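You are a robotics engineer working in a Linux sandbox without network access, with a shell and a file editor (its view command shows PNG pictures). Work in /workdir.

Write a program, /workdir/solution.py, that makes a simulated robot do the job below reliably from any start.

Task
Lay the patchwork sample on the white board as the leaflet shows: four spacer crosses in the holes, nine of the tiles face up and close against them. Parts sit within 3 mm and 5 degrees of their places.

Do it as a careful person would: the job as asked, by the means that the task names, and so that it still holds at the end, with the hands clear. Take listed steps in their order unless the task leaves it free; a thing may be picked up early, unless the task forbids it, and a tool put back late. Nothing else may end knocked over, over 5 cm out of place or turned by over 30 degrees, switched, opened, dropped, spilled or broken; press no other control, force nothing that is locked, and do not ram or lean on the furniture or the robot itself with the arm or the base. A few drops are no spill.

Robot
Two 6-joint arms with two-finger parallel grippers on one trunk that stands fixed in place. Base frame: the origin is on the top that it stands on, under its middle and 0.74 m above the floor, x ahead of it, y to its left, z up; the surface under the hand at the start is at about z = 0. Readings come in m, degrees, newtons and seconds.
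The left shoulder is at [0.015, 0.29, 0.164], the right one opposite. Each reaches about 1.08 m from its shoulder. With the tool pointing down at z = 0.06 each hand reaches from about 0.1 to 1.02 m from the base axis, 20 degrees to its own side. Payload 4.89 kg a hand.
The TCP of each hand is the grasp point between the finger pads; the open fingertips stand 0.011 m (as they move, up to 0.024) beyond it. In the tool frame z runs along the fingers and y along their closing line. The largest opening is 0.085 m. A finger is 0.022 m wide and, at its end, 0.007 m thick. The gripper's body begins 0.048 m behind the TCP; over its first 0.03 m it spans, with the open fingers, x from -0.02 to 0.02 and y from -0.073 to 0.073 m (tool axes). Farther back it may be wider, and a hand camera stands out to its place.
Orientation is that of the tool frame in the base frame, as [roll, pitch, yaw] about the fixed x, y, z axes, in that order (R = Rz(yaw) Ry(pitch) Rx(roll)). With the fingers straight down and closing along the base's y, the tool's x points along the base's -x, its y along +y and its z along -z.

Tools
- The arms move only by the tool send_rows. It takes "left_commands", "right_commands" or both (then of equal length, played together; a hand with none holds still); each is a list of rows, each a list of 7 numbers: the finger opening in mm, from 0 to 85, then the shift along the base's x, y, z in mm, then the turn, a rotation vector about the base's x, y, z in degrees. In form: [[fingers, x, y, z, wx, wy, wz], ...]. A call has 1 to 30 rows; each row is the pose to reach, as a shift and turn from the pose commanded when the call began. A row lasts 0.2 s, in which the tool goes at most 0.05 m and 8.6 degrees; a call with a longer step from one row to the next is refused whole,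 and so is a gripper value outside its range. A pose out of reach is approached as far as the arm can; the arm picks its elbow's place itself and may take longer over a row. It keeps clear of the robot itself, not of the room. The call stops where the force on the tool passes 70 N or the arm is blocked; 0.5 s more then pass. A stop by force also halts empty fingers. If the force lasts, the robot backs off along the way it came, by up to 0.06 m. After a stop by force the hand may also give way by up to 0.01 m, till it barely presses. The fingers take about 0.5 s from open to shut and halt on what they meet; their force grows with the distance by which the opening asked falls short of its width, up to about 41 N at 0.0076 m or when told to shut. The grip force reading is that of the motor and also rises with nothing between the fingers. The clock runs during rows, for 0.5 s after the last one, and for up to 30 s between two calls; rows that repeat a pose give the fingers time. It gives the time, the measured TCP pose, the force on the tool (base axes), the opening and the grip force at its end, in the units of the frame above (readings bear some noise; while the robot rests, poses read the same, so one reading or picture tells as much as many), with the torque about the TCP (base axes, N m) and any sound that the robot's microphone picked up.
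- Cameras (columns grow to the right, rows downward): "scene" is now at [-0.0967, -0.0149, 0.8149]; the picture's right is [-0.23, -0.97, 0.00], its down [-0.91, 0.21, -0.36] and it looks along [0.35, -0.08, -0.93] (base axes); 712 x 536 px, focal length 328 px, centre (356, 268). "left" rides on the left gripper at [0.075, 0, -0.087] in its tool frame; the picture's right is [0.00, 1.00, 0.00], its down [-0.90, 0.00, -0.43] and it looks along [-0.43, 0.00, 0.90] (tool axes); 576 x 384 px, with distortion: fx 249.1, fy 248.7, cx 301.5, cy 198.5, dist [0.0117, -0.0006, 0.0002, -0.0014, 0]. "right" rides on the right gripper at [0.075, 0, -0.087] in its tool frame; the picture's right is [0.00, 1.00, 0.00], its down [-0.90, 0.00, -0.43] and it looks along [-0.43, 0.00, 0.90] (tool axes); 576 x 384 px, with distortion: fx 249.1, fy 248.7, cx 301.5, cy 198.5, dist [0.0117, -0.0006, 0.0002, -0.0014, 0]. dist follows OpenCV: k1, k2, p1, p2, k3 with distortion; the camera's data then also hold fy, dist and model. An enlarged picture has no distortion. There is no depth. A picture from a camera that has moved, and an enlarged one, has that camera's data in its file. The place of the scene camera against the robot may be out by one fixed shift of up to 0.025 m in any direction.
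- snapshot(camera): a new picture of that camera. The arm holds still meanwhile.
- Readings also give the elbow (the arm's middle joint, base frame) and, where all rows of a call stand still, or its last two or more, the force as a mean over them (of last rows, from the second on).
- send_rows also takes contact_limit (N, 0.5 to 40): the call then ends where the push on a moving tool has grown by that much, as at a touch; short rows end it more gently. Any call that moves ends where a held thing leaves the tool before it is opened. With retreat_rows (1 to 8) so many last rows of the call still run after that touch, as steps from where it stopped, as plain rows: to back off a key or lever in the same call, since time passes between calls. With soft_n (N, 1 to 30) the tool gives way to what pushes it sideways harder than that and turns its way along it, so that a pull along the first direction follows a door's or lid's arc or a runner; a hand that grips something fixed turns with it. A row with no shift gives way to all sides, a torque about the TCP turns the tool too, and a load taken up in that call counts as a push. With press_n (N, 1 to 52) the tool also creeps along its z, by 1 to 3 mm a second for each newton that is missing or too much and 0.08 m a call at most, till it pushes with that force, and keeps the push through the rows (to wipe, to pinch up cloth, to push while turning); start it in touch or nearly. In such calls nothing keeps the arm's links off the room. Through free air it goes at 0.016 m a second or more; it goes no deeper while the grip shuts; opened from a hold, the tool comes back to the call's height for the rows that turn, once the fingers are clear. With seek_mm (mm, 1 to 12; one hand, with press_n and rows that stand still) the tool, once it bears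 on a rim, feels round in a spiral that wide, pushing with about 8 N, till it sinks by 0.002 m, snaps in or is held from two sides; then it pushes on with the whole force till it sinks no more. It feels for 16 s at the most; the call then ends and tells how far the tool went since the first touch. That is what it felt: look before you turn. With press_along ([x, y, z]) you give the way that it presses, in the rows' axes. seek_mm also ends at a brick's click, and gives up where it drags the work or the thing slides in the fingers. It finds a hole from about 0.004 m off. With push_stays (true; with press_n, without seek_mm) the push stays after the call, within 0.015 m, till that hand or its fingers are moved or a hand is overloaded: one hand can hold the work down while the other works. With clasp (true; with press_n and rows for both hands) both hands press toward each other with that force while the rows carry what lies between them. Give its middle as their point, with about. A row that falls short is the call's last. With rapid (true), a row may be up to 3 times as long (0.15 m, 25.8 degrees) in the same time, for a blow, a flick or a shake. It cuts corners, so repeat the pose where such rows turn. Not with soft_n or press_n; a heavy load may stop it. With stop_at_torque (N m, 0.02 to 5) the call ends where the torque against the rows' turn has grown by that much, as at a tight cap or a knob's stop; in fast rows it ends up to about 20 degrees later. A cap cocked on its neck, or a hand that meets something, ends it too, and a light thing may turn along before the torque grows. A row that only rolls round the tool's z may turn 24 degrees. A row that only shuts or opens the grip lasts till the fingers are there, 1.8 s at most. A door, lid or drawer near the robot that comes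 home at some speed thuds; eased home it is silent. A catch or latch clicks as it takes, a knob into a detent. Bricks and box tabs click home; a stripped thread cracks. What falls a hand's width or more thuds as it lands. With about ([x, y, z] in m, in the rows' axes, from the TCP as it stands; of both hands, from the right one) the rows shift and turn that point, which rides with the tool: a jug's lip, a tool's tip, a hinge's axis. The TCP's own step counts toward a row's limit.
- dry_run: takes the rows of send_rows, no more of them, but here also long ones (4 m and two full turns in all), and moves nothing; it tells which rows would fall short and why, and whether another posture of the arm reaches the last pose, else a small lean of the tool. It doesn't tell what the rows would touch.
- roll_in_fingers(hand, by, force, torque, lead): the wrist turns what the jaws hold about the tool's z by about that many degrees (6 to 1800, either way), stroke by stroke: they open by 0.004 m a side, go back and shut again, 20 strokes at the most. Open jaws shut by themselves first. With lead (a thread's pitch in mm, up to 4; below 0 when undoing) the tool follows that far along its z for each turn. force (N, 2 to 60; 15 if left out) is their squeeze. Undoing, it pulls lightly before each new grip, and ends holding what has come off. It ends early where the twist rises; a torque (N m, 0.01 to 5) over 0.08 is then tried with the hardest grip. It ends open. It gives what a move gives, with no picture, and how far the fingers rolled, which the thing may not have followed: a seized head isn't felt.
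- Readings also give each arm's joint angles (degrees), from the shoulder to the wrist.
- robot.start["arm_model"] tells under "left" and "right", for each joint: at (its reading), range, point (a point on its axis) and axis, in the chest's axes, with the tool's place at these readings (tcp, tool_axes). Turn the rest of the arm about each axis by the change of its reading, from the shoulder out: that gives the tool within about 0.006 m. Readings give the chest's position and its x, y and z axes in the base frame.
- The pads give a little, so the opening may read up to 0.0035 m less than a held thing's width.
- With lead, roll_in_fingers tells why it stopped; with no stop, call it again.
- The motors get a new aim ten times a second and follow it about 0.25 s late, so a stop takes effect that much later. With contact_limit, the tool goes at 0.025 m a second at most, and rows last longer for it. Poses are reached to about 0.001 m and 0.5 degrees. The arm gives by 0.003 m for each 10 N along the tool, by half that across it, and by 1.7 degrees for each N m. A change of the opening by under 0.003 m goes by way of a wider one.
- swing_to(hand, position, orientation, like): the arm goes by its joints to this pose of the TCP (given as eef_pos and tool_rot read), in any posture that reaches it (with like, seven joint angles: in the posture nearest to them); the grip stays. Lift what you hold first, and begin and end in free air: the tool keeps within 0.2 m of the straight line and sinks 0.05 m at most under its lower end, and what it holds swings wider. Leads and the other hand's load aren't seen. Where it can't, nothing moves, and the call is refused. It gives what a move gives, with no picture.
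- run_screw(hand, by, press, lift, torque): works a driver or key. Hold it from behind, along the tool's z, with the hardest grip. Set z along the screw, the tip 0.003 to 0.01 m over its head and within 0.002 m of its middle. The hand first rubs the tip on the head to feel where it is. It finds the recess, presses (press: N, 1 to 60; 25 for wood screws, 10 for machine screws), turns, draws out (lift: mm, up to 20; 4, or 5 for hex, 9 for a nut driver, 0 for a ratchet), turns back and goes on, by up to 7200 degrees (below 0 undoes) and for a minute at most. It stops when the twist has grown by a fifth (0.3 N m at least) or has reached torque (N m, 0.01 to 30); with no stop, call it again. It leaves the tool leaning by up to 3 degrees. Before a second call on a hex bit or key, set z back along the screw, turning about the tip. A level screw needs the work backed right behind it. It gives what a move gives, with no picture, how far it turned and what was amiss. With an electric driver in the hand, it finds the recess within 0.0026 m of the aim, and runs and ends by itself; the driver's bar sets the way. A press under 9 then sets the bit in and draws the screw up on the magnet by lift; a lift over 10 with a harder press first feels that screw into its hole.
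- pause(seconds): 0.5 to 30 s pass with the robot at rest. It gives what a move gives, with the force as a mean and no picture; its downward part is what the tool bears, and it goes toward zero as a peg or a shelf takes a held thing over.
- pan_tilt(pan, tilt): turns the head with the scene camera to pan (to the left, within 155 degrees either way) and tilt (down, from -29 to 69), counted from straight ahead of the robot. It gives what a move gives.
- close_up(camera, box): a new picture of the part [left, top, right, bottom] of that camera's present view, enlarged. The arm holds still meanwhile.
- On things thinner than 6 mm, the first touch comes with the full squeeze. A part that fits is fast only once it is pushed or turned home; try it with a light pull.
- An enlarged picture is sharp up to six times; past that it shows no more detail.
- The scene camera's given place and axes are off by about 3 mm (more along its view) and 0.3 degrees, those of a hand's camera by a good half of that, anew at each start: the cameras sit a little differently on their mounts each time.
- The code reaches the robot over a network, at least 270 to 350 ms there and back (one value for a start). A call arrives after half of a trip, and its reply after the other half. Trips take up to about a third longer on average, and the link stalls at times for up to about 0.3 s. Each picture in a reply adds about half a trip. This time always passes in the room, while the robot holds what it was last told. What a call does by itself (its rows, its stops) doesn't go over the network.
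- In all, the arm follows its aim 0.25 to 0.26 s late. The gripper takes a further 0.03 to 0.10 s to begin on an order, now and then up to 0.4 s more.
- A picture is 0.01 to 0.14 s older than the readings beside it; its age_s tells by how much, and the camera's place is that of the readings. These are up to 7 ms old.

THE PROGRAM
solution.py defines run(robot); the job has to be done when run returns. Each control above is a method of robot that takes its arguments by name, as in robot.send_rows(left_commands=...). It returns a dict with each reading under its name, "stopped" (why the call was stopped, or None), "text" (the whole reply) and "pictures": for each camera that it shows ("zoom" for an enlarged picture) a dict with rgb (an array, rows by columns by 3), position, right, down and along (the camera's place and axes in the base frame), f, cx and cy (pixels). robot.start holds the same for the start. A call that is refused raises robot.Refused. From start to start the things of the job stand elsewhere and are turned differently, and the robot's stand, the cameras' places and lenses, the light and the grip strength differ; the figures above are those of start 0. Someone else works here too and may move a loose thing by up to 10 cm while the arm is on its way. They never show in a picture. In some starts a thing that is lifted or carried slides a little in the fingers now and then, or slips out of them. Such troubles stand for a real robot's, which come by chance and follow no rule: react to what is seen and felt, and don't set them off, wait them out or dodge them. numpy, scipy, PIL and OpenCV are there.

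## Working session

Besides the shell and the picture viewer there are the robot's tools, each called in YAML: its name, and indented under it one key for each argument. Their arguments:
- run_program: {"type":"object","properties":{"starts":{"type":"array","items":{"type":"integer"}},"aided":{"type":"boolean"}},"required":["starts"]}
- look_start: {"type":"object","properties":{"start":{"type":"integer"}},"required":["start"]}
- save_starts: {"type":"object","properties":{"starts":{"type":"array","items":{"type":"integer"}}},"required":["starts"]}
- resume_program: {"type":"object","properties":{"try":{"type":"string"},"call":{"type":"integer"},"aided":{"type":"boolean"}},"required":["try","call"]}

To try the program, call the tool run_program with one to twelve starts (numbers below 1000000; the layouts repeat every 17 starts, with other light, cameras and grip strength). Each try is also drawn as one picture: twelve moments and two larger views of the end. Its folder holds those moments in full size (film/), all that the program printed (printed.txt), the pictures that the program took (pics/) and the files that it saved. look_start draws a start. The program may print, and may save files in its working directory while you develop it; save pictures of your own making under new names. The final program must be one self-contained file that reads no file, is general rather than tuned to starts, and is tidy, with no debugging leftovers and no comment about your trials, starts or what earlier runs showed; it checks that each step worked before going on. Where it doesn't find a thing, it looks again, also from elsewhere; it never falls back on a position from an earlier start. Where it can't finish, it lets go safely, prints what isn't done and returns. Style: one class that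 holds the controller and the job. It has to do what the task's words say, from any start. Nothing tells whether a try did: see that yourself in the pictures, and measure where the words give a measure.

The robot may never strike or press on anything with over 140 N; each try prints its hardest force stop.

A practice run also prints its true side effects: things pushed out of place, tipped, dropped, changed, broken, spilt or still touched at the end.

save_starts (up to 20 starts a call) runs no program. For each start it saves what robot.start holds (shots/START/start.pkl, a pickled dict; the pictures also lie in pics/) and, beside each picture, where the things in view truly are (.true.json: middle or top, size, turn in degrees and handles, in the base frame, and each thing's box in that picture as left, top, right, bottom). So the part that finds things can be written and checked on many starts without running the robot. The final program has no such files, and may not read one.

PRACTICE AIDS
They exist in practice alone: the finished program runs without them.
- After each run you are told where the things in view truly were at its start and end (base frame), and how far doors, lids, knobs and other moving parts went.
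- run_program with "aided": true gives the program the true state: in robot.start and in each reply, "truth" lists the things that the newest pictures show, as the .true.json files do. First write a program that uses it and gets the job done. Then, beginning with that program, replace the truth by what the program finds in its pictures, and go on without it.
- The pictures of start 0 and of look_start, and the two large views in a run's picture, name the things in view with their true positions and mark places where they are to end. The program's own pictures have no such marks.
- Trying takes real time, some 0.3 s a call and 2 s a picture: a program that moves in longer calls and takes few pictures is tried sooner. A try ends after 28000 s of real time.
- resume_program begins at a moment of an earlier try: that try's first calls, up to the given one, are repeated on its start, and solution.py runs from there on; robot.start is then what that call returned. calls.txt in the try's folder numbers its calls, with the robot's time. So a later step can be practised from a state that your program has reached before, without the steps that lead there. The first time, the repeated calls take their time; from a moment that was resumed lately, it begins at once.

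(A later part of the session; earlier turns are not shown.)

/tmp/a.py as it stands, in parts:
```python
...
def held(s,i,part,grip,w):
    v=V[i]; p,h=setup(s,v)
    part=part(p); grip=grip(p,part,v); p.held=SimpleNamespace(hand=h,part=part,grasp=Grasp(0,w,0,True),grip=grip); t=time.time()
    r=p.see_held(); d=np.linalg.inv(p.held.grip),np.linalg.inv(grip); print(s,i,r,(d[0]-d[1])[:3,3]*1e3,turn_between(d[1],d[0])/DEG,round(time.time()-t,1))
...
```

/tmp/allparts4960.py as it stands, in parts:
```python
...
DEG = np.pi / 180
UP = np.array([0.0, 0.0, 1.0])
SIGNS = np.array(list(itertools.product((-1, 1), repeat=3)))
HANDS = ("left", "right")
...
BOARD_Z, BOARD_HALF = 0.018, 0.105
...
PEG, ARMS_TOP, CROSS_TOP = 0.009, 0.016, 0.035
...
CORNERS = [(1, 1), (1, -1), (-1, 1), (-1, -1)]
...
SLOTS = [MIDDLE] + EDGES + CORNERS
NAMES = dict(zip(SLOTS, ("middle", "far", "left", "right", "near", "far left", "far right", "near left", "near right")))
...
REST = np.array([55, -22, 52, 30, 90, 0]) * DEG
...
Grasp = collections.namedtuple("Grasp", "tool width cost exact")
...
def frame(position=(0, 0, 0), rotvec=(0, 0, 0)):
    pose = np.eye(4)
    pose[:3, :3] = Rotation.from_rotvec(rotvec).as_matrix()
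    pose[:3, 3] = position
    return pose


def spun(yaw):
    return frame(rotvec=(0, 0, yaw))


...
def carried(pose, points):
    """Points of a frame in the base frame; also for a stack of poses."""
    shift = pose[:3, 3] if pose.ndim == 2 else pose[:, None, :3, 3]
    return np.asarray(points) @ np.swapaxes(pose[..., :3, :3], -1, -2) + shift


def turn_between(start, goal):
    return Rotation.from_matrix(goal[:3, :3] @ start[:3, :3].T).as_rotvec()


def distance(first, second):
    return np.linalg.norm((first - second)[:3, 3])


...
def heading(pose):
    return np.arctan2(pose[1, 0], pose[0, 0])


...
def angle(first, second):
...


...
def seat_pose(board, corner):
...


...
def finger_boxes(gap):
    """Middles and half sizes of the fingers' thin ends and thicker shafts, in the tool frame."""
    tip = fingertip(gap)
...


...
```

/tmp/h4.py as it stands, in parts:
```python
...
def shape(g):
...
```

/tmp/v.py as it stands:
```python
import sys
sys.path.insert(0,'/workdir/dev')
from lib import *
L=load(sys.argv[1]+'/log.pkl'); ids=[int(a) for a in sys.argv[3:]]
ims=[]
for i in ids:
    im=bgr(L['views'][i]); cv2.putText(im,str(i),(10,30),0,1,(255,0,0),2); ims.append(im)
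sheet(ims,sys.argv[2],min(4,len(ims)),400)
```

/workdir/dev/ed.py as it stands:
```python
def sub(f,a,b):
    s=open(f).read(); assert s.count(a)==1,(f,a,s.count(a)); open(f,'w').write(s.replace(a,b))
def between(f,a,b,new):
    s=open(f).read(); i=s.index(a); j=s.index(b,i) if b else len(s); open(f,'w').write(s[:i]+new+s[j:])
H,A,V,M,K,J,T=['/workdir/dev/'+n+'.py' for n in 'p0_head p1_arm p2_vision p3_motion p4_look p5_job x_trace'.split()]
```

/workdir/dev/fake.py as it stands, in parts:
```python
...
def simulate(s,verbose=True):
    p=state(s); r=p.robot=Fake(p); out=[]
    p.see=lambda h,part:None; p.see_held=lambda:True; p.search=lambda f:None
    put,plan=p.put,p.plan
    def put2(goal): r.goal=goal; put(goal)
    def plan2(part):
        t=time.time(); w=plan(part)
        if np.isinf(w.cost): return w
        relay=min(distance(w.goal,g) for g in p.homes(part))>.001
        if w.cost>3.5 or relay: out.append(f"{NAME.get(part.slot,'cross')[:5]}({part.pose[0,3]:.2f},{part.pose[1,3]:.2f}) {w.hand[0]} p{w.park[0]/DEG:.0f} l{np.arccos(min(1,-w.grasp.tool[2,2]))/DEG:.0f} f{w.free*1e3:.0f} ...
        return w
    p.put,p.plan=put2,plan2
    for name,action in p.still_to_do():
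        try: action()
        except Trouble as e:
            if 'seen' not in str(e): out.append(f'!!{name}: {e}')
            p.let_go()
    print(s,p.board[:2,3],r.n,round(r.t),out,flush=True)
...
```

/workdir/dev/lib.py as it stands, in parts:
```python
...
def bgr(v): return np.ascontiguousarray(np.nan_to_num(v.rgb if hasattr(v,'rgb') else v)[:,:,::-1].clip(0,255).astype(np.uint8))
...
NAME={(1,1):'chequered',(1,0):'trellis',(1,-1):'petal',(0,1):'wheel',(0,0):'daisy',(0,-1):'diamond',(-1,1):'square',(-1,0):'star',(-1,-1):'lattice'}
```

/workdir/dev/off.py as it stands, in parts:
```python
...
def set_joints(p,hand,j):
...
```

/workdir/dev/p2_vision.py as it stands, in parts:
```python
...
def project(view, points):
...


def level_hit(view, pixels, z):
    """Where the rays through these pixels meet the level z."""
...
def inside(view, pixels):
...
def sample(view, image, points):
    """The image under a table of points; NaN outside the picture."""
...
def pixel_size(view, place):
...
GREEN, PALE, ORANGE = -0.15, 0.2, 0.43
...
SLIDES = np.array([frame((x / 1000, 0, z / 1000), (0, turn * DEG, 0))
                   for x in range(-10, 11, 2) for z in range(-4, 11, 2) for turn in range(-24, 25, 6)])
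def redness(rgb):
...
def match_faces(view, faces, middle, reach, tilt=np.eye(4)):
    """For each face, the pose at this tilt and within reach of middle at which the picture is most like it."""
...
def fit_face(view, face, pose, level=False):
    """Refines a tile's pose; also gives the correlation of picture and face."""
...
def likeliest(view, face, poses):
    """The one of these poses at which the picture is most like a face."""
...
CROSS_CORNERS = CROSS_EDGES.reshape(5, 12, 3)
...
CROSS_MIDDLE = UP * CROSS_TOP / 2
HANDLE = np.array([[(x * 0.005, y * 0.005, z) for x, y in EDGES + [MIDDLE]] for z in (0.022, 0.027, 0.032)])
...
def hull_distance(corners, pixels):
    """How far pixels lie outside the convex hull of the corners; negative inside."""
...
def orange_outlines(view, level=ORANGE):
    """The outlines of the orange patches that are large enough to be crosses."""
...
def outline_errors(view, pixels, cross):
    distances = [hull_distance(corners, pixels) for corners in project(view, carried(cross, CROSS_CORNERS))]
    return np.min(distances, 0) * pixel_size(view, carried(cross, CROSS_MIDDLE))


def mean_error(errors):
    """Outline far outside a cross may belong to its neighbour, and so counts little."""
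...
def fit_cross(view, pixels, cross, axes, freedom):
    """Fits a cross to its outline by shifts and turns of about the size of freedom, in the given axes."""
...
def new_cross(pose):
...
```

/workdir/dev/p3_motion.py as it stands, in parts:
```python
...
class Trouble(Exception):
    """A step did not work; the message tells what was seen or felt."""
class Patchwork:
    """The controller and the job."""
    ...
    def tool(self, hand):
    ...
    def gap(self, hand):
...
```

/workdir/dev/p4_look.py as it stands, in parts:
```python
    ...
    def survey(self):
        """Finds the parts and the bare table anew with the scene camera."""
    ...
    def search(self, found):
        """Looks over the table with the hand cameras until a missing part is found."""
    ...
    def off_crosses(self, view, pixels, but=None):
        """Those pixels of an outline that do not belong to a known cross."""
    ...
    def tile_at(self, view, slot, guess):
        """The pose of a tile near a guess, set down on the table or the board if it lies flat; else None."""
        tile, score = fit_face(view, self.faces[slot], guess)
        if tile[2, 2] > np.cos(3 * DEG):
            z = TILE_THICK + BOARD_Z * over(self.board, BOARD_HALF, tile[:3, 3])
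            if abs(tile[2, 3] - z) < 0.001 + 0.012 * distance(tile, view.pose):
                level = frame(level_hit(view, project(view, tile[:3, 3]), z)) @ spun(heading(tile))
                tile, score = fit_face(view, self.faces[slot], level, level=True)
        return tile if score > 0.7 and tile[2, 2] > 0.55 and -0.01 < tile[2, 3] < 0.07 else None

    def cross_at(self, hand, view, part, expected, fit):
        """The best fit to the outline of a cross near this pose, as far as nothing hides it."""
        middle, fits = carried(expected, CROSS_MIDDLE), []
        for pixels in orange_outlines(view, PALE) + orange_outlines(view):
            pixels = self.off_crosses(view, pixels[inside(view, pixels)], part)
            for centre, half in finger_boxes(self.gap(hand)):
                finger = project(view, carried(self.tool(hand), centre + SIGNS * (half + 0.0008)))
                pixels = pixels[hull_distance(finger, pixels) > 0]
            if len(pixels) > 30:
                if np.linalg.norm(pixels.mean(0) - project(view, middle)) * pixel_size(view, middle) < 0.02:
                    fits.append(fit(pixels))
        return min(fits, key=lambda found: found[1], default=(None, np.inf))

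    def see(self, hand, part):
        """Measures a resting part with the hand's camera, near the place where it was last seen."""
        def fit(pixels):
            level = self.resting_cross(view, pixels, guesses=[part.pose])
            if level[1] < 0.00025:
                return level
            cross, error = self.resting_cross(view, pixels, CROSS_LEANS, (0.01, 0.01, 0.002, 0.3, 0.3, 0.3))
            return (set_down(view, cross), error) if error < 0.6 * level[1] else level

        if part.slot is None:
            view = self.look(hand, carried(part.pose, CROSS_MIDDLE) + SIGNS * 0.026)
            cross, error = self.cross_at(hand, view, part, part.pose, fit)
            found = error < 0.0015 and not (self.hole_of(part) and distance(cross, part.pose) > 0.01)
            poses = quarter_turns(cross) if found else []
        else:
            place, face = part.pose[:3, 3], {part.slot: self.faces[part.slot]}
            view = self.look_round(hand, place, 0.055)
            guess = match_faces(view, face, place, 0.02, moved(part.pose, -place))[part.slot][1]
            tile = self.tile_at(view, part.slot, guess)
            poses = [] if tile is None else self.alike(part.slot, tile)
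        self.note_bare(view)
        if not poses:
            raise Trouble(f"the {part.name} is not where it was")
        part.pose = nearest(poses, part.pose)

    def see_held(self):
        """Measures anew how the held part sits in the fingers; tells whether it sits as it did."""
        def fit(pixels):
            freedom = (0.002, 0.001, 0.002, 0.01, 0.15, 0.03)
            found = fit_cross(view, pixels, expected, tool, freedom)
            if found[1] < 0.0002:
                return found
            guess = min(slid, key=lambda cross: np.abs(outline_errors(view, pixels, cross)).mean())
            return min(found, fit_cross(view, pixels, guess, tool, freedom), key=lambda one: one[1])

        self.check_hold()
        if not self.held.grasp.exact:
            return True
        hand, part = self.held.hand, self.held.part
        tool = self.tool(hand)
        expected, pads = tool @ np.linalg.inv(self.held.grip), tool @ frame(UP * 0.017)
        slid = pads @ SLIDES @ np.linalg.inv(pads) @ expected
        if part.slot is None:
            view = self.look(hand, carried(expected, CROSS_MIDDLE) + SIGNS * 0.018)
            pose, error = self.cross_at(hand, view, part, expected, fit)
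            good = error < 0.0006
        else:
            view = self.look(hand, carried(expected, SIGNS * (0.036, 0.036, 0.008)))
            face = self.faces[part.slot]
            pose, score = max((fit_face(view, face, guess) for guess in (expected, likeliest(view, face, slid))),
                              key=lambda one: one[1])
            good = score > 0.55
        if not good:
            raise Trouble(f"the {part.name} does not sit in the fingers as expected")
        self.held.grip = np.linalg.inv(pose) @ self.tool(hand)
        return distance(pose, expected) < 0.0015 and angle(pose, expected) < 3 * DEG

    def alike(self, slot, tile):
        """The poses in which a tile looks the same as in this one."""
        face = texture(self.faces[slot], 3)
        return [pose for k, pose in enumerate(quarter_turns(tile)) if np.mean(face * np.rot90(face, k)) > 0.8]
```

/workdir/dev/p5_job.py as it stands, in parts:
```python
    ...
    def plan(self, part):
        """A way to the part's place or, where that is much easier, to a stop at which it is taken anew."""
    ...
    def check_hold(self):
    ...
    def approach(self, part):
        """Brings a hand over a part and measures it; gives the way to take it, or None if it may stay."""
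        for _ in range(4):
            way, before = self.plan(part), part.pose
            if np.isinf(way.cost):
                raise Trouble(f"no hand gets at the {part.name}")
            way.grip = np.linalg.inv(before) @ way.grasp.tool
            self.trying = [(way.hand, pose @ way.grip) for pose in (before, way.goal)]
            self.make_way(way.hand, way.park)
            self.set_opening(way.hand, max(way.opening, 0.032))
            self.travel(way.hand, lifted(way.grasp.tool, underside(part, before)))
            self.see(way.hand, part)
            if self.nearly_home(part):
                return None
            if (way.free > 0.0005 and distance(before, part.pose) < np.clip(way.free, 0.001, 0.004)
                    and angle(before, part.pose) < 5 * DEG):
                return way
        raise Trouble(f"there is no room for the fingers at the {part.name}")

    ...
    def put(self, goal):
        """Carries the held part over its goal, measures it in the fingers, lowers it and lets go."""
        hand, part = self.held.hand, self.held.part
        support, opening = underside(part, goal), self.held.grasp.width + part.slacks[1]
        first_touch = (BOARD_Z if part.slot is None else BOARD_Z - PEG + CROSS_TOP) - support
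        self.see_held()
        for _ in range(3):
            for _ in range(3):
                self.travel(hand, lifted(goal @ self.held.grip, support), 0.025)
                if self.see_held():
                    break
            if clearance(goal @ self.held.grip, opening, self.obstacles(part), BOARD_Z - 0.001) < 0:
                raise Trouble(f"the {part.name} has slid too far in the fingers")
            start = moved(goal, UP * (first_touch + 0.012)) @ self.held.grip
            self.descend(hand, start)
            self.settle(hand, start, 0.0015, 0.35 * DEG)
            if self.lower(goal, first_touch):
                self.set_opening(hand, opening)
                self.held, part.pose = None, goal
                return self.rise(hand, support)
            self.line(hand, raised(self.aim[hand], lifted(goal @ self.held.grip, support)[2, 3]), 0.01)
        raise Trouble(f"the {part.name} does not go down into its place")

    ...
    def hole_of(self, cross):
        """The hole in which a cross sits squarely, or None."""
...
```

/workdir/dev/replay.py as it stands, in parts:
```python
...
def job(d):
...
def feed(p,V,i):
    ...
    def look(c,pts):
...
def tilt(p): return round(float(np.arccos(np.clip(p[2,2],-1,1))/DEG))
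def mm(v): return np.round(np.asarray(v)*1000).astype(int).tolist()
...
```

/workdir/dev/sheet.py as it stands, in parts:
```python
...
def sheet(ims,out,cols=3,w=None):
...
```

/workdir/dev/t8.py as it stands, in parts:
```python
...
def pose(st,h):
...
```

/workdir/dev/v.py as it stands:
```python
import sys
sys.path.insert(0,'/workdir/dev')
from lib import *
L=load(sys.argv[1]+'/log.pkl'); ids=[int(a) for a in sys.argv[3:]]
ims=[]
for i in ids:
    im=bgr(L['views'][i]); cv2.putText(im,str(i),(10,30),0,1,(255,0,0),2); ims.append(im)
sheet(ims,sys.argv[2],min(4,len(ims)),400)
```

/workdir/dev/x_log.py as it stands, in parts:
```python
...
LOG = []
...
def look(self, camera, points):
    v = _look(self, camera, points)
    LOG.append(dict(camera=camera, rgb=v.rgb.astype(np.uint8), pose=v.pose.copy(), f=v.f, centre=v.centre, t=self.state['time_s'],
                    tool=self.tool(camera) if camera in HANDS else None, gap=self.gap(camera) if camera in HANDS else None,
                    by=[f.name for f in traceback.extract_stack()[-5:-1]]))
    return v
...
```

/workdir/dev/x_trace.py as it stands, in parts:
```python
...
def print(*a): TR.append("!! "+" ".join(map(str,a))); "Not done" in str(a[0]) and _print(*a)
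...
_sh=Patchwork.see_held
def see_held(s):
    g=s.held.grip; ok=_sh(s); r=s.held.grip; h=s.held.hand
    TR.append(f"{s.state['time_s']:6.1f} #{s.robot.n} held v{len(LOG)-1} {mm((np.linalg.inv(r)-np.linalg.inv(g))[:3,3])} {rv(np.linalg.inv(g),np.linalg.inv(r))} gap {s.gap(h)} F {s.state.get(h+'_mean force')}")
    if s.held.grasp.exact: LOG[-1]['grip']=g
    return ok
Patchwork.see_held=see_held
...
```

```bash
cd /workdir; sed -n 2p runs/015_start7/trace.txt | cut -c1-250; cat > /tmp/t2.py <<'E'
import sys
sys.path.insert(0,'/workdir/dev')
from replay import *
p,V,tr=job('runs/015_start25')
p.crosses=[new_cross(seat_pose(p.board,c)) for c in CORNERS]
feed(p,V,87); p.survey()
print([(p.hole_of(c),mm(carried(c.pose,CROSS_MIDDLE)),tilt(c.pose)) for c in p.crosses])
c=[c for c in p.crosses if not p.hole_of(c)][0]
for i in (94,95,104,105):
    feed(p,V,i); t=time.time()
    try: p.see('right',c); print(i,mm(carried(c.pose,CROSS_MIDDLE)),tilt(c.pose),round(heading(c.pose)/DEG),time.time()-t)
    except Trouble as e: print(i,e)
from off import set_joints
del p.tool,p.gap
for h in HANDS: set_joints(p,h,REST)
p.bare[:]=True
t=time.time(); w=p.plan(c); print(w.cost,time.time()-t); print(w.hand,w.free,w.grasp.width,tilt(w.grasp.tool),mm(w.goal[:3,3]),tilt(w.goal),tilt(w.goal@np.linalg.inv(c.pose)@w.grasp.tool))
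E
OMP_NUM_THREADS=1 python3 /tmp/t2.py
```

```text
 111.8 #60 survey tiles 9 crosses [([434.3, -145.0, 17.5], (0.0)), ([293.0, -423.0, 17.5], (0.0)), ([425.5, -261.1, 26.5], (0.0)), ([437.6, -304.5, 26.5], (0.0))] misfits [] cpu 15.5
[((1, 1), [348, -72, 26], 0), ((1, -1), [348, -128, 26], 0), ((-1, -1), [292, -128, 26], 0), (None, [338, -114, 35], 180)]
94 [338, -115, 35] 180 179 3.4899682998657227
95 [338, -114, 35] 180 179 2.326186180114746
104 [337, -114, 35] 180 180 4.584234714508057
105 [337, -114, 35] 180 -180 4.8141937255859375
49.259478558331004 30.45267391204834
right 0.0024249999999999723 0.019091883092036827 180 [260, -179, 42] 125 125
```

```bash
cd /workdir; cat > dev/resee.py <<'E'
from replay import *
for d in sys.argv[1:]:
    p,V,tr=job(d); n=0
    for l in tr:
        m=re.search(r'see v(\d+) cross (\[.*?\]) tilt (\S+) change (\[.*?\]) (\[.*?\])',l)
        if not m: continue
        i=int(m[1]); pos=np.array(eval(m[2]))/1000; ch=np.array(eval(m[4]))/1000; v=V[i]
        mid=level_hit(v,np.array(v.rgb.shape[1::-1])/2,pos[2]+(0.0175 if float(m[3])<45 else -0.003))
        c=new_cross(frame(mid-CROSS_MIDDLE)@spun(0.7)); p.crosses=[c]+[new_cross(seat_pose(p.board,k)) for k in CORNERS if np.linalg.norm((seat_pose(p.board,k)[:3,3]-pos)[:2])>.006 and np.mean(sample(v,redness(v.rgb),carried(seat_pose(p.board,k),HANDLE))>PALE)>.5]
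        feed(p,V,i); n+=1
        try:
            p.see('right',c); e=(c.pose[:3,3]-pos)*1000; t=tilt(c.pose)
            if np.abs(e).max()>0.8 or abs(min(t,180-t)-float(m[3]))>2: print(d[5:],i,'old',mm(pos),m[3],'new',mm(c.pose[:3,3]),t,flush=True)
        except Trouble as e: print(d[5:],i,e,flush=True)
    print(d,n,flush=True)
E
export OMP_NUM_THREADS=1; (timeout 570 python3 dev/resee.py runs/015_start{7,32,20,29,6,10} runs/014_start{1,9,15,4} > /tmp/o1 2>&1 &  timeout 570 python3 dev/resee.py runs/015_start{18,13,17,19,26} runs/014_start{0,2,5,11,14,16,12} > /tmp/o2 2>&1; wait); cat /tmp/o1 /tmp/o2
```

```text
runs/015_start7 16
015_start32 66 the cross is not where it was
015_start32 67 old [282, -159, 35] 63.6 new [315, -167, 49] 116
015_start32 68 old [284, -144, 41] 78.7 new [295, -133, 30] 101
015_start32 80 the cross is not where it was
015_start32 81 old [272, -142, 44] 75.3 new [295, -134, 30] 101
015_start32 82 old [272, -142, 44] 75.3 new [295, -134, 30] 101
runs/015_start32 14
015_start20 58 old [292, 28, 9] 0.0 new [290, 27, 10] 0
runs/015_start20 16
runs/015_start29 18
runs/015_start6 13
runs/015_start10 8
014_start1 55 old [180, 28, 28] 78.0 new [184, 27, 3] 57
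014_start1 56 old [182, 32, 22] 74.4 new [184, 27, 3] 57
014_start1 57 old [179, 25, 20] 73.9 new [184, 27, 3] 57
014_start1 58 old [180, 29, 20] 73.0 new [184, 27, 3] 57
014_start1 66 old [179, 28, 22] 78.1 new [184, 27, 3] 57
014_start1 67 old [182, 32, 22] 76.1 new [184, 27, 3] 57
014_start1 68 old [179, 25, 21] 74.0 new [184, 27, 3] 57
014_start1 69 old [180, 30, 20] 73.8 new [185, 28, 3] 57
014_start1 77 old [180, 29, 26] 78.1 new [184, 27, 3] 57
014_start1 78 old [182, 32, 21] 73.7 new [184, 27, 3] 57
014_start1 79 old [179, 25, 19] 73.2 new [184, 27, 3] 57
014_start1 80 old [180, 30, 20] 72.6 new [184, 27, 3] 57
014_start1 88 old [180, 29, 24] 77.7 new [184, 27, 3] 57
014_start1 89 old [182, 32, 21] 74.3 new [184, 27, 3] 57
014_start1 90 old [180, 26, 22] 74.5 new [184, 27, 3] 57
014_start1 91 old [182, 33, 22] 76.3 new [184, 27, 3] 57
runs/014_start1 24
runs/014_start9 10
runs/014_start15 10
runs/014_start4 8
015_start18 77 old [353, -27, 31] 78.7 new [329, -7, 18] 0
runs/015_start18 19
015_start13 58 old [337, -3, 31] 78.7 new [343, 7, 53] 180
015_start13 59 old [338, -3, 31] 78.7 new [343, 7, 53] 180
runs/015_start13 15
runs/015_start17 13
015_start19 68 old [298, 78, 9] 0.0 new [298, 100, 34] 105
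runs/015_start19 12
015_start26 27 old [236, -29, 26] 75.3 new [236, -29, 34] 105
015_start26 61 old [348, 79, 10] 5.0 new [348, 104, 34] 105
runs/015_start26 13
runs/014_start0 8
runs/014_start2 8
runs/014_start5 11
runs/014_start11 9
runs/014_start14 8
014_start16 43 the cross is not where it was
runs/014_start16 11
runs/014_start12 24
```

```bash
cd /workdir; cat > dev/resee2.py <<'E'
from replay import *
ims=[]
for a in sys.argv[1:]:
    d,i=a.split(':'); d='runs/'+d; i=int(i)
    p,V,tr=job(d)
    l=[l for l in tr if f'see v{i} ' in l][0]
    m=re.search(r'see v(\d+) cross (\[.*?\]) tilt (\S+) change (\[.*?\]) (\[.*?\])',l)
    pos=np.array(eval(m[2]))/1000; v=V[i]
    mid=level_hit(v,np.array(v.rgb.shape[1::-1])/2,pos[2]+(0.0175 if float(m[3])<45 else -0.003))
    near=[k for k in CORNERS if distance(seat_pose(p.board,k),frame(pos))<.004]
    c=new_cross(seat_pose(p.board,near[0]) if near else frame(mid-CROSS_MIDDLE)@spun(0.7))
    p.crosses=[c]+[new_cross(seat_pose(p.board,k)) for k in CORNERS if k not in near and np.mean(sample(v,redness(v.rgb),carried(seat_pose(p.board,k),HANDLE))>PALE)>.9]
    feed(p,V,i); im=bgr(v); rc=Patchwork.resting_cross; msg=[]
    def rc2(view,px,*a,**k):
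        r=rc(p,view,px,*a,**k); msg.append(f"{len(px)}:{r[1]*1000:.2f}/{tilt(r[0])}")
        for x,y in px: cv2.circle(im,(int(x),int(y)),1,(0,255,0),-1)
        return r
    p.resting_cross=rc2
    try: p.see('right',c); print(a,mm(c.pose[:3,3]),tilt(c.pose),msg)
    except Trouble as e: print(a,e,msg)
    for C in project(v,carried(c.pose,CROSS_CORNERS)): cv2.polylines(im,[np.round(cv2.convexHull(C.astype(np.float32))*16).astype(np.int32)],True,(255,0,0),1,cv2.LINE_AA,4)
    cv2.putText(im,a,(10,30),0,.8,(255,0,0),2); ims.append(im)
sheet(ims,'/tmp/a.png',3,520)
E
OMP_NUM_THREADS=1 python3 dev/resee2.py 015_start20:58 015_start18:77 015_start13:58 015_start19:68 015_start26:61 015_start26:27 014_start16:43 015_start32:66 015_start32:80
```

```text
015_start20:58 [292, 28, 9] 0 ['191:0.28/0', '191:0.26/0', '189:0.26/0', '189:0.27/0']
015_start18:77 [353, -27, 30] 101 ['172:0.15/101', '171:0.13/101']
015_start13:58 [337, -3, 30] 101 ['179:0.15/101', '178:0.10/101']
015_start19:68 [298, 78, 9] 0 ['158:0.10/0', '157:0.10/0']
015_start26:61 [348, 79, 9] 0 ['159:0.32/0', '159:0.38/10', '157:0.35/0', '157:0.38/1']
015_start26:27 [236, -29, 34] 105 ['195:0.09/105', '192:0.10/105']
014_start16:43 the cross is not where it was []
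015_start32:66 the cross is not where it was []
015_start32:80 the cross is not where it was []
```

View /tmp/a.png

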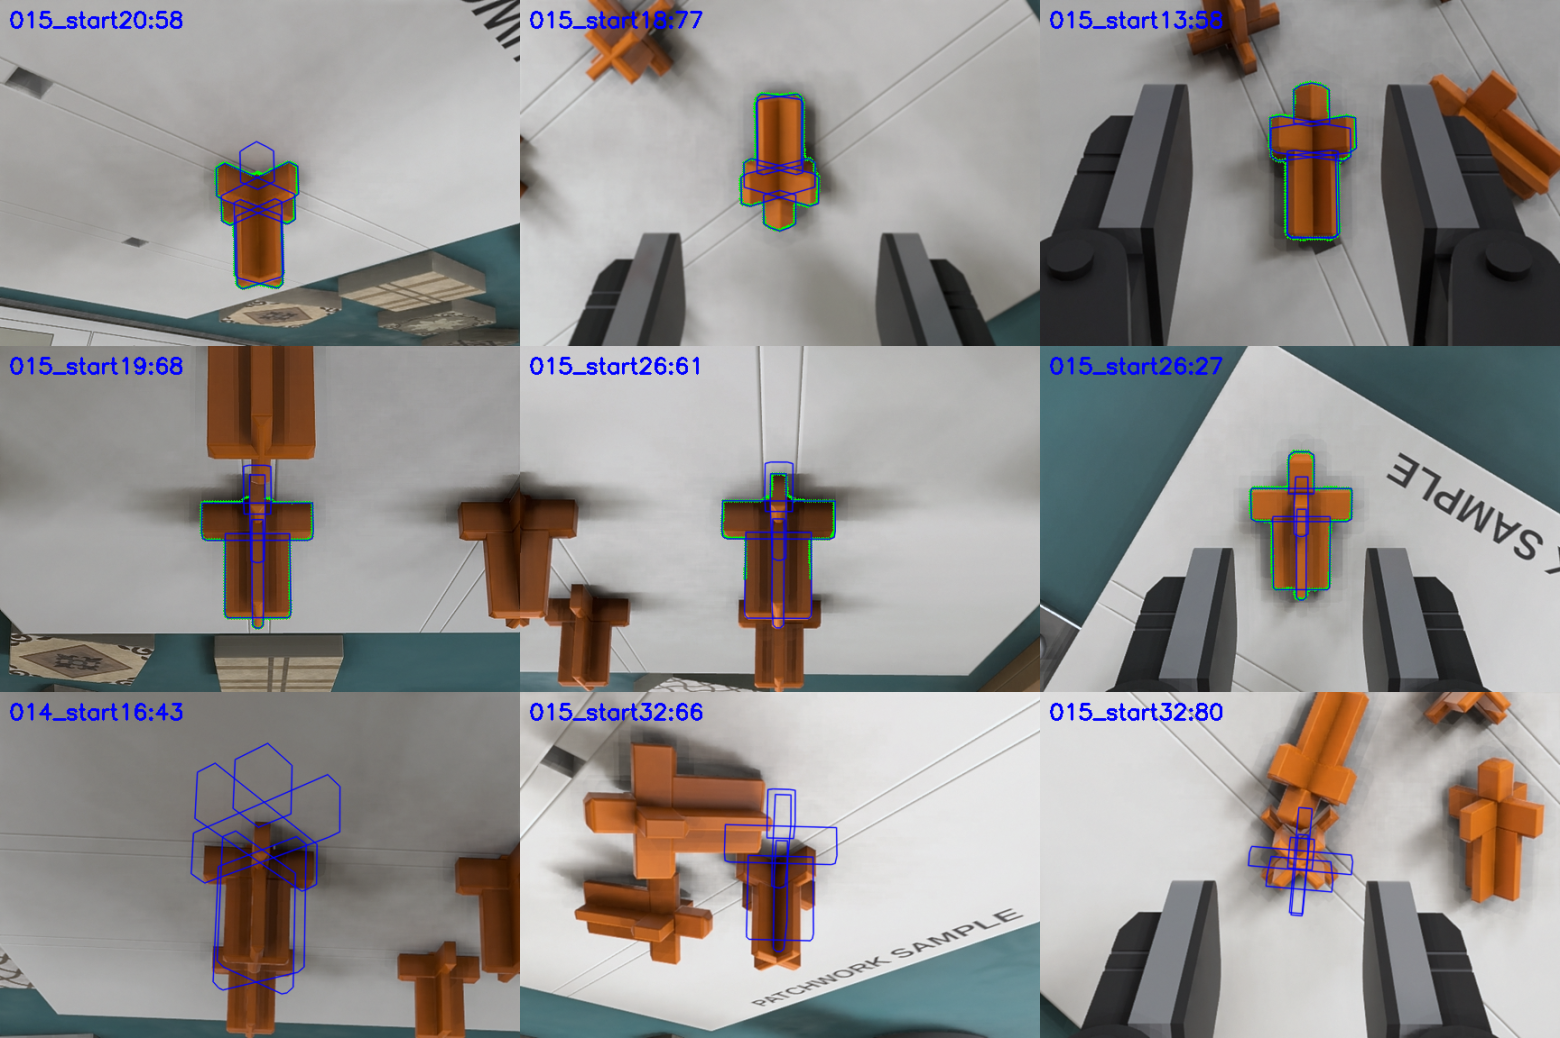

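```bash
cd /workdir; cat > /tmp/e.py <<'E'
from ed import *
sub(V,'''    distances = [hull_distance(corners, pixels) for corners in project(view, carried(cross, CROSS_CORNERS))]
''','''    """How far the pixels lie outside a cross. The peg of one that stands in a hole does not show."""
    in_hole = cross[2, 2] > 0.95 and abs(cross[2, 3] + PEG - BOARD_Z) < 0.003
    shown = project(view, carried(cross, CROSS_CORNERS[int(in_hole):]))
    distances = [hull_distance(corners, pixels) for corners in shown]
''')
between(K,"    def cross_at(","    def see(",'''    def cross_at(self, hand, view, part, expected, fit):
        """The best fit to the outline of a cross near this pose, as far as nothing hides it."""
        middle, fits = carried(expected, CROSS_MIDDLE), []
        centre, scale = project(view, middle), pixel_size(view, middle)
        for pixels in orange_outlines(view, PALE) + orange_outlines(view):
            near = np.linalg.norm(pixels - centre, axis=1) * scale < 0.035
            pixels = self.off_crosses(view, pixels[near & inside(view, pixels)], part)
            for box, half in finger_boxes(self.gap(hand)):
                finger = project(view, carried(self.tool(hand), box + SIGNS * (half + 0.0008)))
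                pixels = pixels[hull_distance(finger, pixels) > 0]
            if len(pixels) > 30 and np.linalg.norm(pixels.mean(0) - centre) * scale < 0.02:
                fits.append(fit(pixels))
        return min(fits, key=lambda found: found[1], default=(None, np.inf))

''')
E
cd dev; PYTHONPATH=. python3 /tmp/e.py; cd ..; OMP_NUM_THREADS=1 python3 dev/resee2.py 015_start20:58 015_start26:61 015_start19:68; cat > dev/reheld.py <<'E'
from replay import *
for d in sys.argv[1:]:
    p,V,tr=job(d); E=[]
    for i,v in enumerate(V):
        if 'see_held' in v.by and v.gap<0.02:
            g=getattr(v,'grip',getattr(V[i-1],'grip',None))
            if g is None:
                g=[w.grip for w in V if hasattr(w,'grip') and w.gap<.02 and abs(-w.grip[2,2]-np.cos(47*DEG))<.05]
                if not g: continue
                g=g[0]
            c=new_cross(np.eye(4)); p.crosses=[c]+[new_cross(seat_pose(p.board,k)) for k in CORNERS if np.mean(sample(v,redness(v.rgb),carried(seat_pose(p.board,k),HANDLE))>PALE)>.9 and np.linalg.norm(project(v,carried(seat_pose(p.board,k),CROSS_MIDDLE))-(288,192))>150]
            feed(p,V,i); p.held=SimpleNamespace(hand='right',part=c,grip=g,grasp=Grasp(None,v.gap,0,True))
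            ca=Patchwork.cross_at; R=[]
            def ca2(*a): R.append(ca(p,*a)); return R[-1]
            p.cross_at=ca2
            try: ok=p.see_held()
            except Trouble as e: ok=None
            a,b=np.linalg.inv(g),np.linalg.inv(p.held.grip); E.append(R[0][1])
            if not ok or R[0][1]>.00015: print(d[5:],i,ok,f'{R[0][1]*1000:.2f}',np.round((b-a)[:3,3]*1000,1),np.round(turn_between(a,b)/DEG,1),'' if hasattr(v,'grip') else 'WAS BAD','first'*(not hasattr(V[i-1],'grip')),flush=True)
E
export OMP_NUM_THREADS=1; (timeout 570 python3 dev/reheld.py runs/015_* > /tmp/o1 2>&1 &  timeout 570 python3 dev/reheld.py runs/014_* > /tmp/o2 2>&1; wait); grep -v first /tmp/o1 | wc -l; grep 'first\|BAD' /tmp/o1 /tmp/o2 | cut -d: -f2; grep -v 'first\|BAD' /tmp/o1 /tmp/o2 | awk '$4>0.15' | cut -d: -f2
```

```text
015_start20:58 [292, 28, 9] 0 ['191:0.09/0', '189:0.11/0']
015_start26:61 [348, 79, 9] 0 ['159:0.09/0', '157:0.12/0']
015_start19:68 [298, 78, 9] 0 ['158:0.10/0', '157:0.09/0']
28
015_start10 34 True 0.16 [-0.2 -0.2  0.5] [ 0.1  0.4 -0.2]  first
015_start13 60 None 0.66 [0. 0. 0.] [0. 0. 0.]  first
015_start18 57 False 0.59 [ 0.7 -0.9 -1.3] [ 0.9  0.3 -0.2]  first
015_start20 25 False 0.05 [ 0.3 -2.3 -0.3] [ 0.5 -1.1 -2.1]  first
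015_start20 47 None 0.74 [0. 0. 0.] [0. 0. 0.] WAS BAD first
015_start25 25 False 0.19 [-1.5 -0.1  1.6] [-0.2  0.5  0.2]  first
015_start26 59 False 0.56 [ 1.5 -0.1 -2.2] [0.  2.2 1.2]  first
015_start29 36 False 0.04 [-0.8 -0.3 -1.3] [-0.  -0.2  0.2]  first
015_start32 36 True 0.18 [-0.4  0.1  0.2] [ 0.8 -0.4 -0.6]  first
015_start32 83 None 0.93 [0. 0. 0.] [0. 0. 0.] WAS BAD first
015_start7 72 True 0.45 [0.2 0.2 0.1] [-0.2 -1.5  2.1]  first
014_start15 37 False 0.36 [-2.3  0.1  3. ] [-0.6 -0.8  0.3]  first
014_start16 41 False 0.06 [0.1 0.6 0.5] [-0.1  1.9  2.5]  first
015_start25 71 False 0.26 [ 0.4 -0.  -1.7] [-1.3  0.6 -2.6]  
015_start25 72 False 0.19 [-3.  -0.   3.8] [-4.9 -4.3 -3.4]  
015_start6 50 False 0.17 [ 0.1 -0.  -1.8] [-0.1  3.1 -0.2]  
```

```bash
cd /workdir; cat > /tmp/e.py <<'E'
from ed import *
sub(K,'''            guess = min(slid, key=lambda cross: np.abs(outline_errors(view, pixels, cross)).mean())
            return min(found, fit_cross(view, pixels, guess, tool, freedom), key=lambda one: one[1])
''','''            guess = min(slid, key=lambda cross: mean_error(outline_errors(view, pixels, cross)))
            found = min(found, fit_cross(view, pixels, guess, tool, freedom), key=lambda one: one[1])
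            own = pixels[outline_errors(view, pixels, found[0]) < 0.001]
            return fit_cross(view, own, found[0], tool, freedom) if len(own) > 40 else found
''')
sub(K,"good = error < 0.0006","good = error < 0.0004")
sub(K,"if found[1] < 0.0002:","if found[1] < 0.00015:")
E
cd dev; PYTHONPATH=. python3 /tmp/e.py; cd ..; export OMP_NUM_THREADS=1; (timeout 570 python3 dev/reheld.py runs/015_* > /tmp/o1 2>&1 &  timeout 570 python3 dev/reheld.py runs/014_* > /tmp/o2 2>&1; wait); grep 'first\|BAD' /tmp/o1 /tmp/o2 | cut -d: -f2; grep -v 'first\|BAD' /tmp/o1 /tmp/o2 | awk '$4>0.13' | cut -d: -f2; python3 dev/v.py runs/014_start15 /tmp/b1.png 37 38;  python3 dev/v.py runs/015_start25 /tmp/b2.png 25 72; python3 -c "
import cv2,numpy as np
cv2.imwrite('/tmp/a.png',np.hstack([cv2.imread(f'/tmp/b{i}.png') for i in (1,2)]))"
```

```text
015_start10 34 True 0.15 [-0.4 -0.2  0.8] [ 0.2  0.5 -0.2]  first
015_start19 25 False 0.10 [ 0.7 -0.  -1.9] [ 0.4 -0.  -0.2]  first
015_start20 25 False 0.05 [ 0.3 -2.3 -0.3] [ 0.5 -1.1 -2.1]  first
015_start20 47 False 0.21 [ 5.2 -0.4 -8.3] [-0.4  7.4 -1.3] WAS BAD first
015_start25 25 False 0.19 [-1.3 -0.1  1.4] [-0.3  0.4  0.2]  first
015_start26 59 True 0.15 [ 0.8 -0.1 -1.1] [0.1 1.7 1.1]  first
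015_start29 36 False 0.04 [-0.8 -0.3 -1.3] [-0.  -0.2  0.2]  first
015_start32 36 False 0.15 [-1.8 -0.   2.4] [ 1.1 -0.4 -0.4]  first
015_start32 83 None 0.91 [0. 0. 0.] [0. 0. 0.] WAS BAD first
014_start15 37 False 0.14 [ 0.9  0.1 -1.9] [-0.6  0.1  0.3]  first
014_start16 41 False 0.06 [0.1 0.6 0.5] [-0.1  1.9  2.5]  first
015_start25 71 False 0.19 [ 0.2 -0.1 -1.3] [-4.5  0.3 -5.5]  
015_start25 72 False 0.16 [-3.3  0.1  4.2] [-6.1 -4.4 -3.9]  
015_start25 73 False 0.14 [-1.2  0.1  0.7] [-1.5 -3.5 -1. ]  
015_start25 78 False 0.15 [-2.3  0.   2.8] [ 0.  -3.5  0.2]  
014_start1 46 False 0.15 [-2.5  0.   3.4] [-0.  -2.8 -0.1]  
014_start1 47 False 0.14 [-0.8 -0.  -0.3] [-0.1 -4.5 -0.3]  
```

View /tmp/a.png

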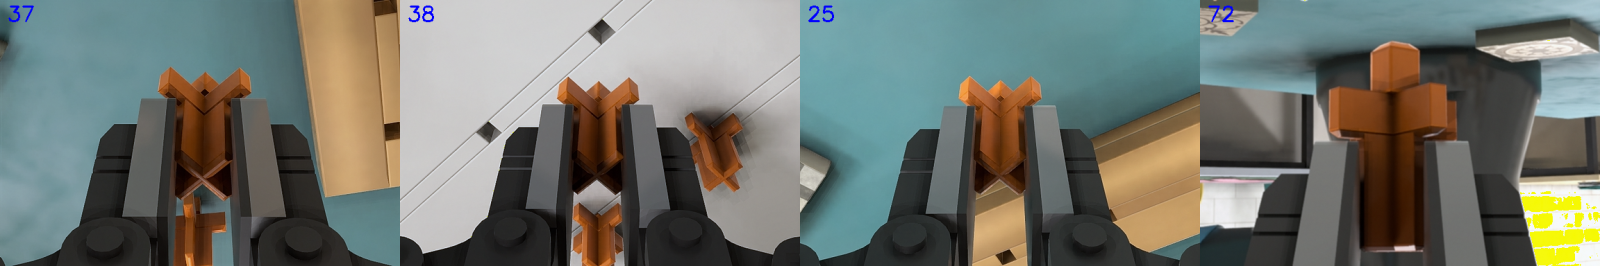

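```bash
cd /workdir; cat > /tmp/e.py <<'E'
from ed import *
between(K,"    def see_held(self):","    def alike(",'''    def see_held(self):
        """Measures how the held part sits in the fingers; gives the tool's pose in the part's frame."""
        def fit(pixels):
            found = fit_cross(view, pixels, expected, tool, (0.0002, 0.001, 0.0002, 0.01, 0.003, 0.03))
            if found[1] < 0.00012:
                return found
            freedom = (0.002, 0.001, 0.002, 0.01, 0.15, 0.03)
            guess = min(slid, key=lambda cross: mean_error(outline_errors(view, pixels, cross)))
            found = min((fit_cross(view, pixels, cross, tool, freedom) for cross in (expected, guess)),
                        key=lambda one: one[1])
            own = pixels[outline_errors(view, pixels, found[0]) < 0.001]
            return fit_cross(view, own, found[0], tool, freedom) if len(own) > 40 else found

        self.check_hold()
        if not self.held.grasp.exact:
            return self.held.grip
        hand, part = self.held.hand, self.held.part
        tool = self.tool(hand)
        expected, pads = tool @ np.linalg.inv(self.held.grip), tool @ frame(UP * 0.017)
        slid = pads @ SLIDES @ np.linalg.inv(pads) @ expected
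        if part.slot is None:
            view = self.look(hand, carried(expected, CROSS_MIDDLE) + SIGNS * 0.018)
            pose, error = self.cross_at(hand, view, part, expected, fit)
            good = error < 0.0004
        else:
            view = self.look(hand, carried(expected, SIGNS * (0.036, 0.036, 0.008)))
            face = self.faces[part.slot]
            pose, score = max((fit_face(view, face, guess) for guess in (expected, likeliest(view, face, slid))),
                              key=lambda one: one[1])
            good = score > 0.55
        if not good:
            raise Trouble(f"the {part.name} does not sit in the fingers as expected")
        return np.linalg.inv(pose) @ self.tool(hand)

''')
sub(J,'''                if self.see_held():
                    break
''','''                before, self.held.grip = self.held.grip, self.see_held()
                if distance(before, self.held.grip) < 0.0015 and angle(before, self.held.grip) < 3 * DEG:
                    break
''')
sub(T,'''    g=s.held.grip; ok=_sh(s); r=s.held.grip; h=s.held.hand
''','''    g=s.held.grip; h=s.held.hand; n=len(LOG)
    try: r=_sh(s)
    finally:
        if len(LOG)>n: LOG[-1]['grip']=g
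''')
sub(T,"""    if s.held.grasp.exact: LOG[-1]['grip']=g
    return ok""","    return r")
sub('/workdir/dev/x_log.py',"v.rgb.astype(np.uint8)","v.rgb.clip(0,255).astype(np.uint8)")
sub('/workdir/dev/fake.py',"p.see_held=lambda:True","p.see_held=lambda:p.held.grip")
sub('/workdir/dev/reheld.py',"try: ok=p.see_held()","try: p.held.grip=p.see_held(); ok=distance(g,p.held.grip)<.0015 and angle(g,p.held.grip)<3*DEG")
E
cd dev; PYTHONPATH=. python3 /tmp/e.py; cd ..; cat > /tmp/t3.py <<'E'
import sys
sys.path.insert(0,'/workdir/dev')
from replay import *
# scores of true and of wrong faces in scene views and hand views
for d in sys.argv[1:]:
    p,V,tr=job(d); T={}; W=[]
    for l in tr:
        m=re.search(r'see v(\d+) (.*) tile (\[.*?\]) tilt',l)
        if not m: continue
        k=[k for k in SLOTS if NAMES[k]==m[2]][0]; v=V[int(m[1])]; pos=np.array(eval(m[3]))/1000
        g=match_faces(v,p.faces,pos,0.02)
        for j in SLOTS:
            if j==k or g[j][0]>.35:
                s=fit_face(v,p.faces[j],g[j][1])
                if j==k: T.setdefault(NAME[k],[]).append(s[1])
                elif distance(s[0],frame(pos))<.025: W.append((round(float(s[1]),2),NAME[j],NAME[k]))
    print(d,{k:round(float(min(x)),2) for k,x in T.items()},sorted(W)[-3:],flush=True)
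E
export OMP_NUM_THREADS=1; (timeout 500 python3 /tmp/t3.py runs/015_start{7,26,13,6} > /tmp/o1 2>&1 &  timeout 500 python3 /tmp/t3.py runs/014_start{4,5,14,16} > /tmp/o2 2>&1; wait); cat /tmp/o1 /tmp/o2; grep -A2 'not where it was' runs/015_start7/trace.txt | cut -c1-150 | tail -1
```

```text
runs/015_start7 {'daisy': 0.89, 'trellis': 0.97, 'wheel': 0.95, 'diamond': 0.99, 'star': 0.96, 'chequered': 0.98, 'petal': 0.94, 'square': 0.93, 'lattice': 0.98} [(0.4, 'diamond', 'star'), (0.4, 'diamond', 'star'), (0.4, 'diamond', 'star')]
runs/015_start26 {'daisy': 0.93, 'trellis': 0.95, 'wheel': 0.93, 'diamond': 0.93, 'star': 0.95, 'chequered': 0.96, 'petal': 0.93, 'square': 0.93, 'lattice': 0.98} [(0.39, 'star', 'diamond'), (0.41, 'star', 'square'), (0.43, 'diamond', 'square')]
runs/015_start13 {'daisy': 0.85, 'trellis': 0.97, 'wheel': 0.91, 'diamond': 0.99, 'star': 0.95, 'chequered': 0.98, 'petal': 0.97, 'square': 0.91, 'lattice': 0.98} [(0.33, 'wheel', 'square'), (0.36, 'star', 'diamond'), (0.39, 'diamond', 'star')]
runs/015_start6 {'daisy': 0.86, 'trellis': 0.97, 'wheel': 0.94, 'diamond': 0.96, 'star': 0.98, 'chequered': 0.98, 'petal': 0.94, 'square': 0.93, 'lattice': 0.97} [(0.36, 'star', 'petal'), (0.37, 'star', 'diamond'), (0.41, 'diamond', 'star')]
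runs/014_start4 {'daisy': 0.94, 'trellis': 0.96, 'wheel': 0.92, 'diamond': 0.96, 'star': 0.96, 'chequered': 0.97, 'petal': 0.93, 'square': 0.92, 'lattice': 0.97} [(0.36, 'star', 'diamond'), (0.38, 'diamond', 'petal'), (0.39, 'square', 'petal')]
runs/014_start5 {'daisy': 0.82, 'trellis': 0.97, 'wheel': 0.92, 'diamond': 0.93, 'star': 0.95, 'chequered': 0.98, 'petal': 0.93, 'square': 0.95, 'lattice': 0.96} [(0.37, 'star', 'diamond'), (0.37, 'star', 'diamond'), (0.38, 'star', 'diamond')]
runs/014_start14 {'daisy': 0.87, 'trellis': 0.96, 'wheel': 0.91, 'diamond': 0.92, 'star': 0.96, 'chequered': 0.97, 'petal': 0.92, 'square': 0.94, 'lattice': 0.97} [(0.36, 'diamond', 'square'), (0.36, 'star', 'diamond'), (0.38, 'star', 'diamond')]
runs/014_start16 {'daisy': 0.94, 'trellis': 0.97, 'wheel': 0.93, 'diamond': 0.94, 'star': 0.95, 'chequered': 0.97, 'petal': 0.94, 'square': 0.96, 'lattice': 0.98} [(0.36, 'star', 'petal'), (0.37, 'star', 'diamond'), (0.37, 'star', 'diamond')]
1312.2 #638 plan near left tile at [171.6, -262.3, 10.0] left park 55 lean 0.0 w 52 open 64 free 17.4 cost 2.2 goal [-57.0, 72.0, 10.0] cpu 0.5
```

```bash
cd /workdir; cat > /tmp/e.py <<'E'
from ed import *
sub(K,"score > 0.7 and tile[2, 2] > 0.55 and","score > 0.62 and tile[2, 2] > 0.62 and")
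E
cd dev; PYTHONPATH=. python3 /tmp/e.py; cd ..; export OMP_NUM_THREADS=1; (timeout 570 python3 dev/fake.py 3 8 9 12 15 16 > /tmp/o1 2>&1 &  timeout 570 python3 dev/mc.py cross 5 40 > /tmp/o2 2>&1; wait); cut -c1-600 /tmp/o1; tail -12 /tmp/o2 | cut -c1-250; cat dev/mc.py
```

```text
3 [ 0.32 -0.  ] 363 775 ['cross(0.37,-0.23) r p55 l0 f4 c13 RELAY 4s', 'cross(0.49,-0.23) r p55 l0 f13 c4 1s', 'cross(0.37,-0.26) l p55 l42 f5 c7 2s', 'cross(0.37,-0.26) l p55 l42 f5 c7 2s', 'cross(0.37,-0.23) l p55 l0 f4 c12 RELAY 4s', 'cross(0.37,-0.23) l p55 l0 f4 c12 RELAY 4s']
   tight right [ 0.4804 -0.4016  0.0257] -0.012943821670885635
   tight right [ 0.4804 -0.4016  0.0257] -0.012943821670885635
   tight right [ 0.4804 -0.4016  0.0257] -0.012943821670885635
   tight right [ 0.4804 -0.4016  0.0257] -0.012943821670885635
   tight right [ 0.4804 -0.4016  0.0257] -0.012943821670885635
   tight right [ 0.4804 -0.4016  0.0257] -0.012943821670885635
   tight right [ 0.4804 -0.4016  0.0257] -0.012943821670885635
   tight right [ 0.4804 -0.4016  0.0257] -0.012943821670885635
   tight right [ 0.4804 -0.4016  0.0257] -0.012943821670885635
   tight left [ 0.1959 -0.3928  0.0257] -0.023734655415901987
   tight left [ 0.1959 -0.3928  0.0257] -0.023734655415901987
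   tight left [ 0.1959 -0.3928  0.0257] -0.023734655415901987
   tight left [ 0.1959 -0.3928  0.0257] -0.023734655415901987
   tight left [ 0.1959 -0.3928  0.0257] -0.023734655415901987
   tight left [ 0.1959 -0.3928  0.0257] -0.023734655415901987
   tight left [ 0.1959 -0.3928  0.0257] -0.023734655415901987
   tight left [ 0.1959 -0.3928  0.0257] -0.023734655415901987
   tight left [ 0.1959 -0.3928  0.0257] -0.023734655415901987
   tight left [ 0.2035 -0.3907  0.0337] -0.015841954947551223
8 [ 0.3199 -0.1001] 353 757 ['cross(0.46,-0.40) r p55 l0 f3 c14 RELAY 2s', 'cross(0.46,-0.40) r p55 l0 f3 c18 RELAY 2s', 'cross(0.46,-0.40) r p55 l0 f3 c18 RELAY 2s', 'cross(0.46,-0.40) r p55 l0 f3 c16 RELAY 8s', 'cross(0.46,-0.40) r p55 l0 f3 c16 RELAY 9s', 'wheel(0.18,-0.39) l p55 l15 f9 c9 0s']
9 [0.3199 0.0499] 376 809 ['cross(0.40,-0.10) r p55 l30 f5 c11 RELAY 5s', 'cross(0.40,-0.10) r p55 l30 f5 c11 RELAY 5s']
12 [ 0.3199 -0.    ] 373 801 ['cross(0.39,-0.19) r p55 l0 f4 c10 RELAY 7s', 'cross(0.39,-0.19) r p55 l0 f4 c10 RELAY 6s', 'star(0.18,0.34) r p55 l20 f9 c5 1s']
15 [ 0.27   -0.0999] 369 779 ['cross(0.43,-0.31) r p55 l0 f4 c10 RELAY 3s', 'cross(0.43,-0.31) r p55 l0 f4 c10 RELAY 3s', 'wheel(0.05,-0.29) r p55 l40 f9 c5 1s']
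16 [ 0.3199 -0.0001] 347 739 ['cross(0.44,-0.39) r p55 l30 f4 c10 RELAY 3s', 'cross(0.44,-0.39) r p55 l30 f4 c10 RELAY 3s']
9 cross [ 0.4993 -0.249   0.0089] board [0.3199 0.0499] free -0.7 2s
cross bad 1 of 40 [10.4256 11.8496 12.824 ]
from fake import *
import copy
from scipy.spatial import cKDTree
kind,seed,n=sys.argv[1],int(sys.argv[2]),int(sys.argv[3]); rng=np.random.default_rng(seed)
LAY=sorted({int(f.split('start')[-1].split('/')[0])%17 for f in glob.glob('/workdir/runs/*/first.pkl')})
S={s:state(s) for s in LAY}; bad=0; k=0; costs=[]
while k<n:
    s=rng.choice(LAY); p=copy.copy(S[s]); p.tiles={a:new_tile(a,t.pose) for a,t in p.tiles.items()}; p.crosses=[new_cross(c.pose) for c in p.crosses]
    seats=[new_cross(moved(hole_pose(p.board,c),-UP*PEG)) for c in CORNERS]
    a=rng.uniform(0,7); d=np.array([np.cos(a),np.sin(a),0])
    if kind=='tile':
        i=rng.integers(9); slot=SLOTS[i]
        if slot not in p.tiles: continue
        p.crosses=seats
        for q in SLOTS[:i]: p.tiles[q]=new_tile(q,slot_pose(p.board,q))
        part=p.tiles[slot]; part.pose=moved(part.pose,d*rng.uniform(.06,.1))@spun(rng.uniform(-.3,.3))
    else:
        i=rng.integers(len(p.crosses)); part=p.crosses[i]; p.crosses=seats[:i]+p.crosses[i:]
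        rest=spun(rng.uniform(0,7))@LYING[rng.random()<.3]
        if kind=='cross': part.pose=moved(rest,part.pose[:3,3]*(1,1,0)+d*rng.uniform(.06,.11))
        else:
            at=p.board[:3,3]*(1,1,0)+d*rng.uniform(0,.18); part.pose=moved(rest,at+UP*BOARD_Z*(np.abs(at-p.board[:3,3])[:2].max()<.1))
    ob=p.obstacles(part); pts=carried(part.pose,part.points); ob=ob[ob[:,2]>pts[:,2].min()+.003]
    if cKDTree(ob[:,:2]).query(pts[:,:2])[0].min()<.003: continue
    if min(room_to_sign(np.insert(pts,3,0,1),*sg) for sg in p.signs)<.003 or abs(pts[:,1]).max()>.6 or pts[:,0].min()<-.11: continue
    k+=1; t=time.time(); w=p.plan(part); costs.append(w.cost)
    if np.isinf(w.cost) or w.free<.0005:
        bad+=1; print(s,part.name,pts.mean(0),'board',p.board[:2,3],'none' if np.isinf(w.cost) else f'free {w.free*1e3:.1f}',f'{time.time()-t:.0f}s',flush=True)
print(kind,'bad',bad,'of',n,np.percentile(costs,[50,75,90]))
```

```bash
cd /workdir; cat > /tmp/e.py <<'E'
from ed import *
sub(J,'''        for _ in range(4):
            way, before = self.plan(part), part.pose
''','''        for needed in (0.0005, 0.0005, -0.002, -0.002):
            way, before = self.plan(part), part.pose
''')
sub(J,"if (way.free > 0.0005 and distance","if (way.free > needed and distance")
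E
cd dev; PYTHONPATH=. python3 /tmp/e.py; cd ..; dev/build.sh dev/x_log.py dev/x_trace.py
```

```text
1577 solution.py
```

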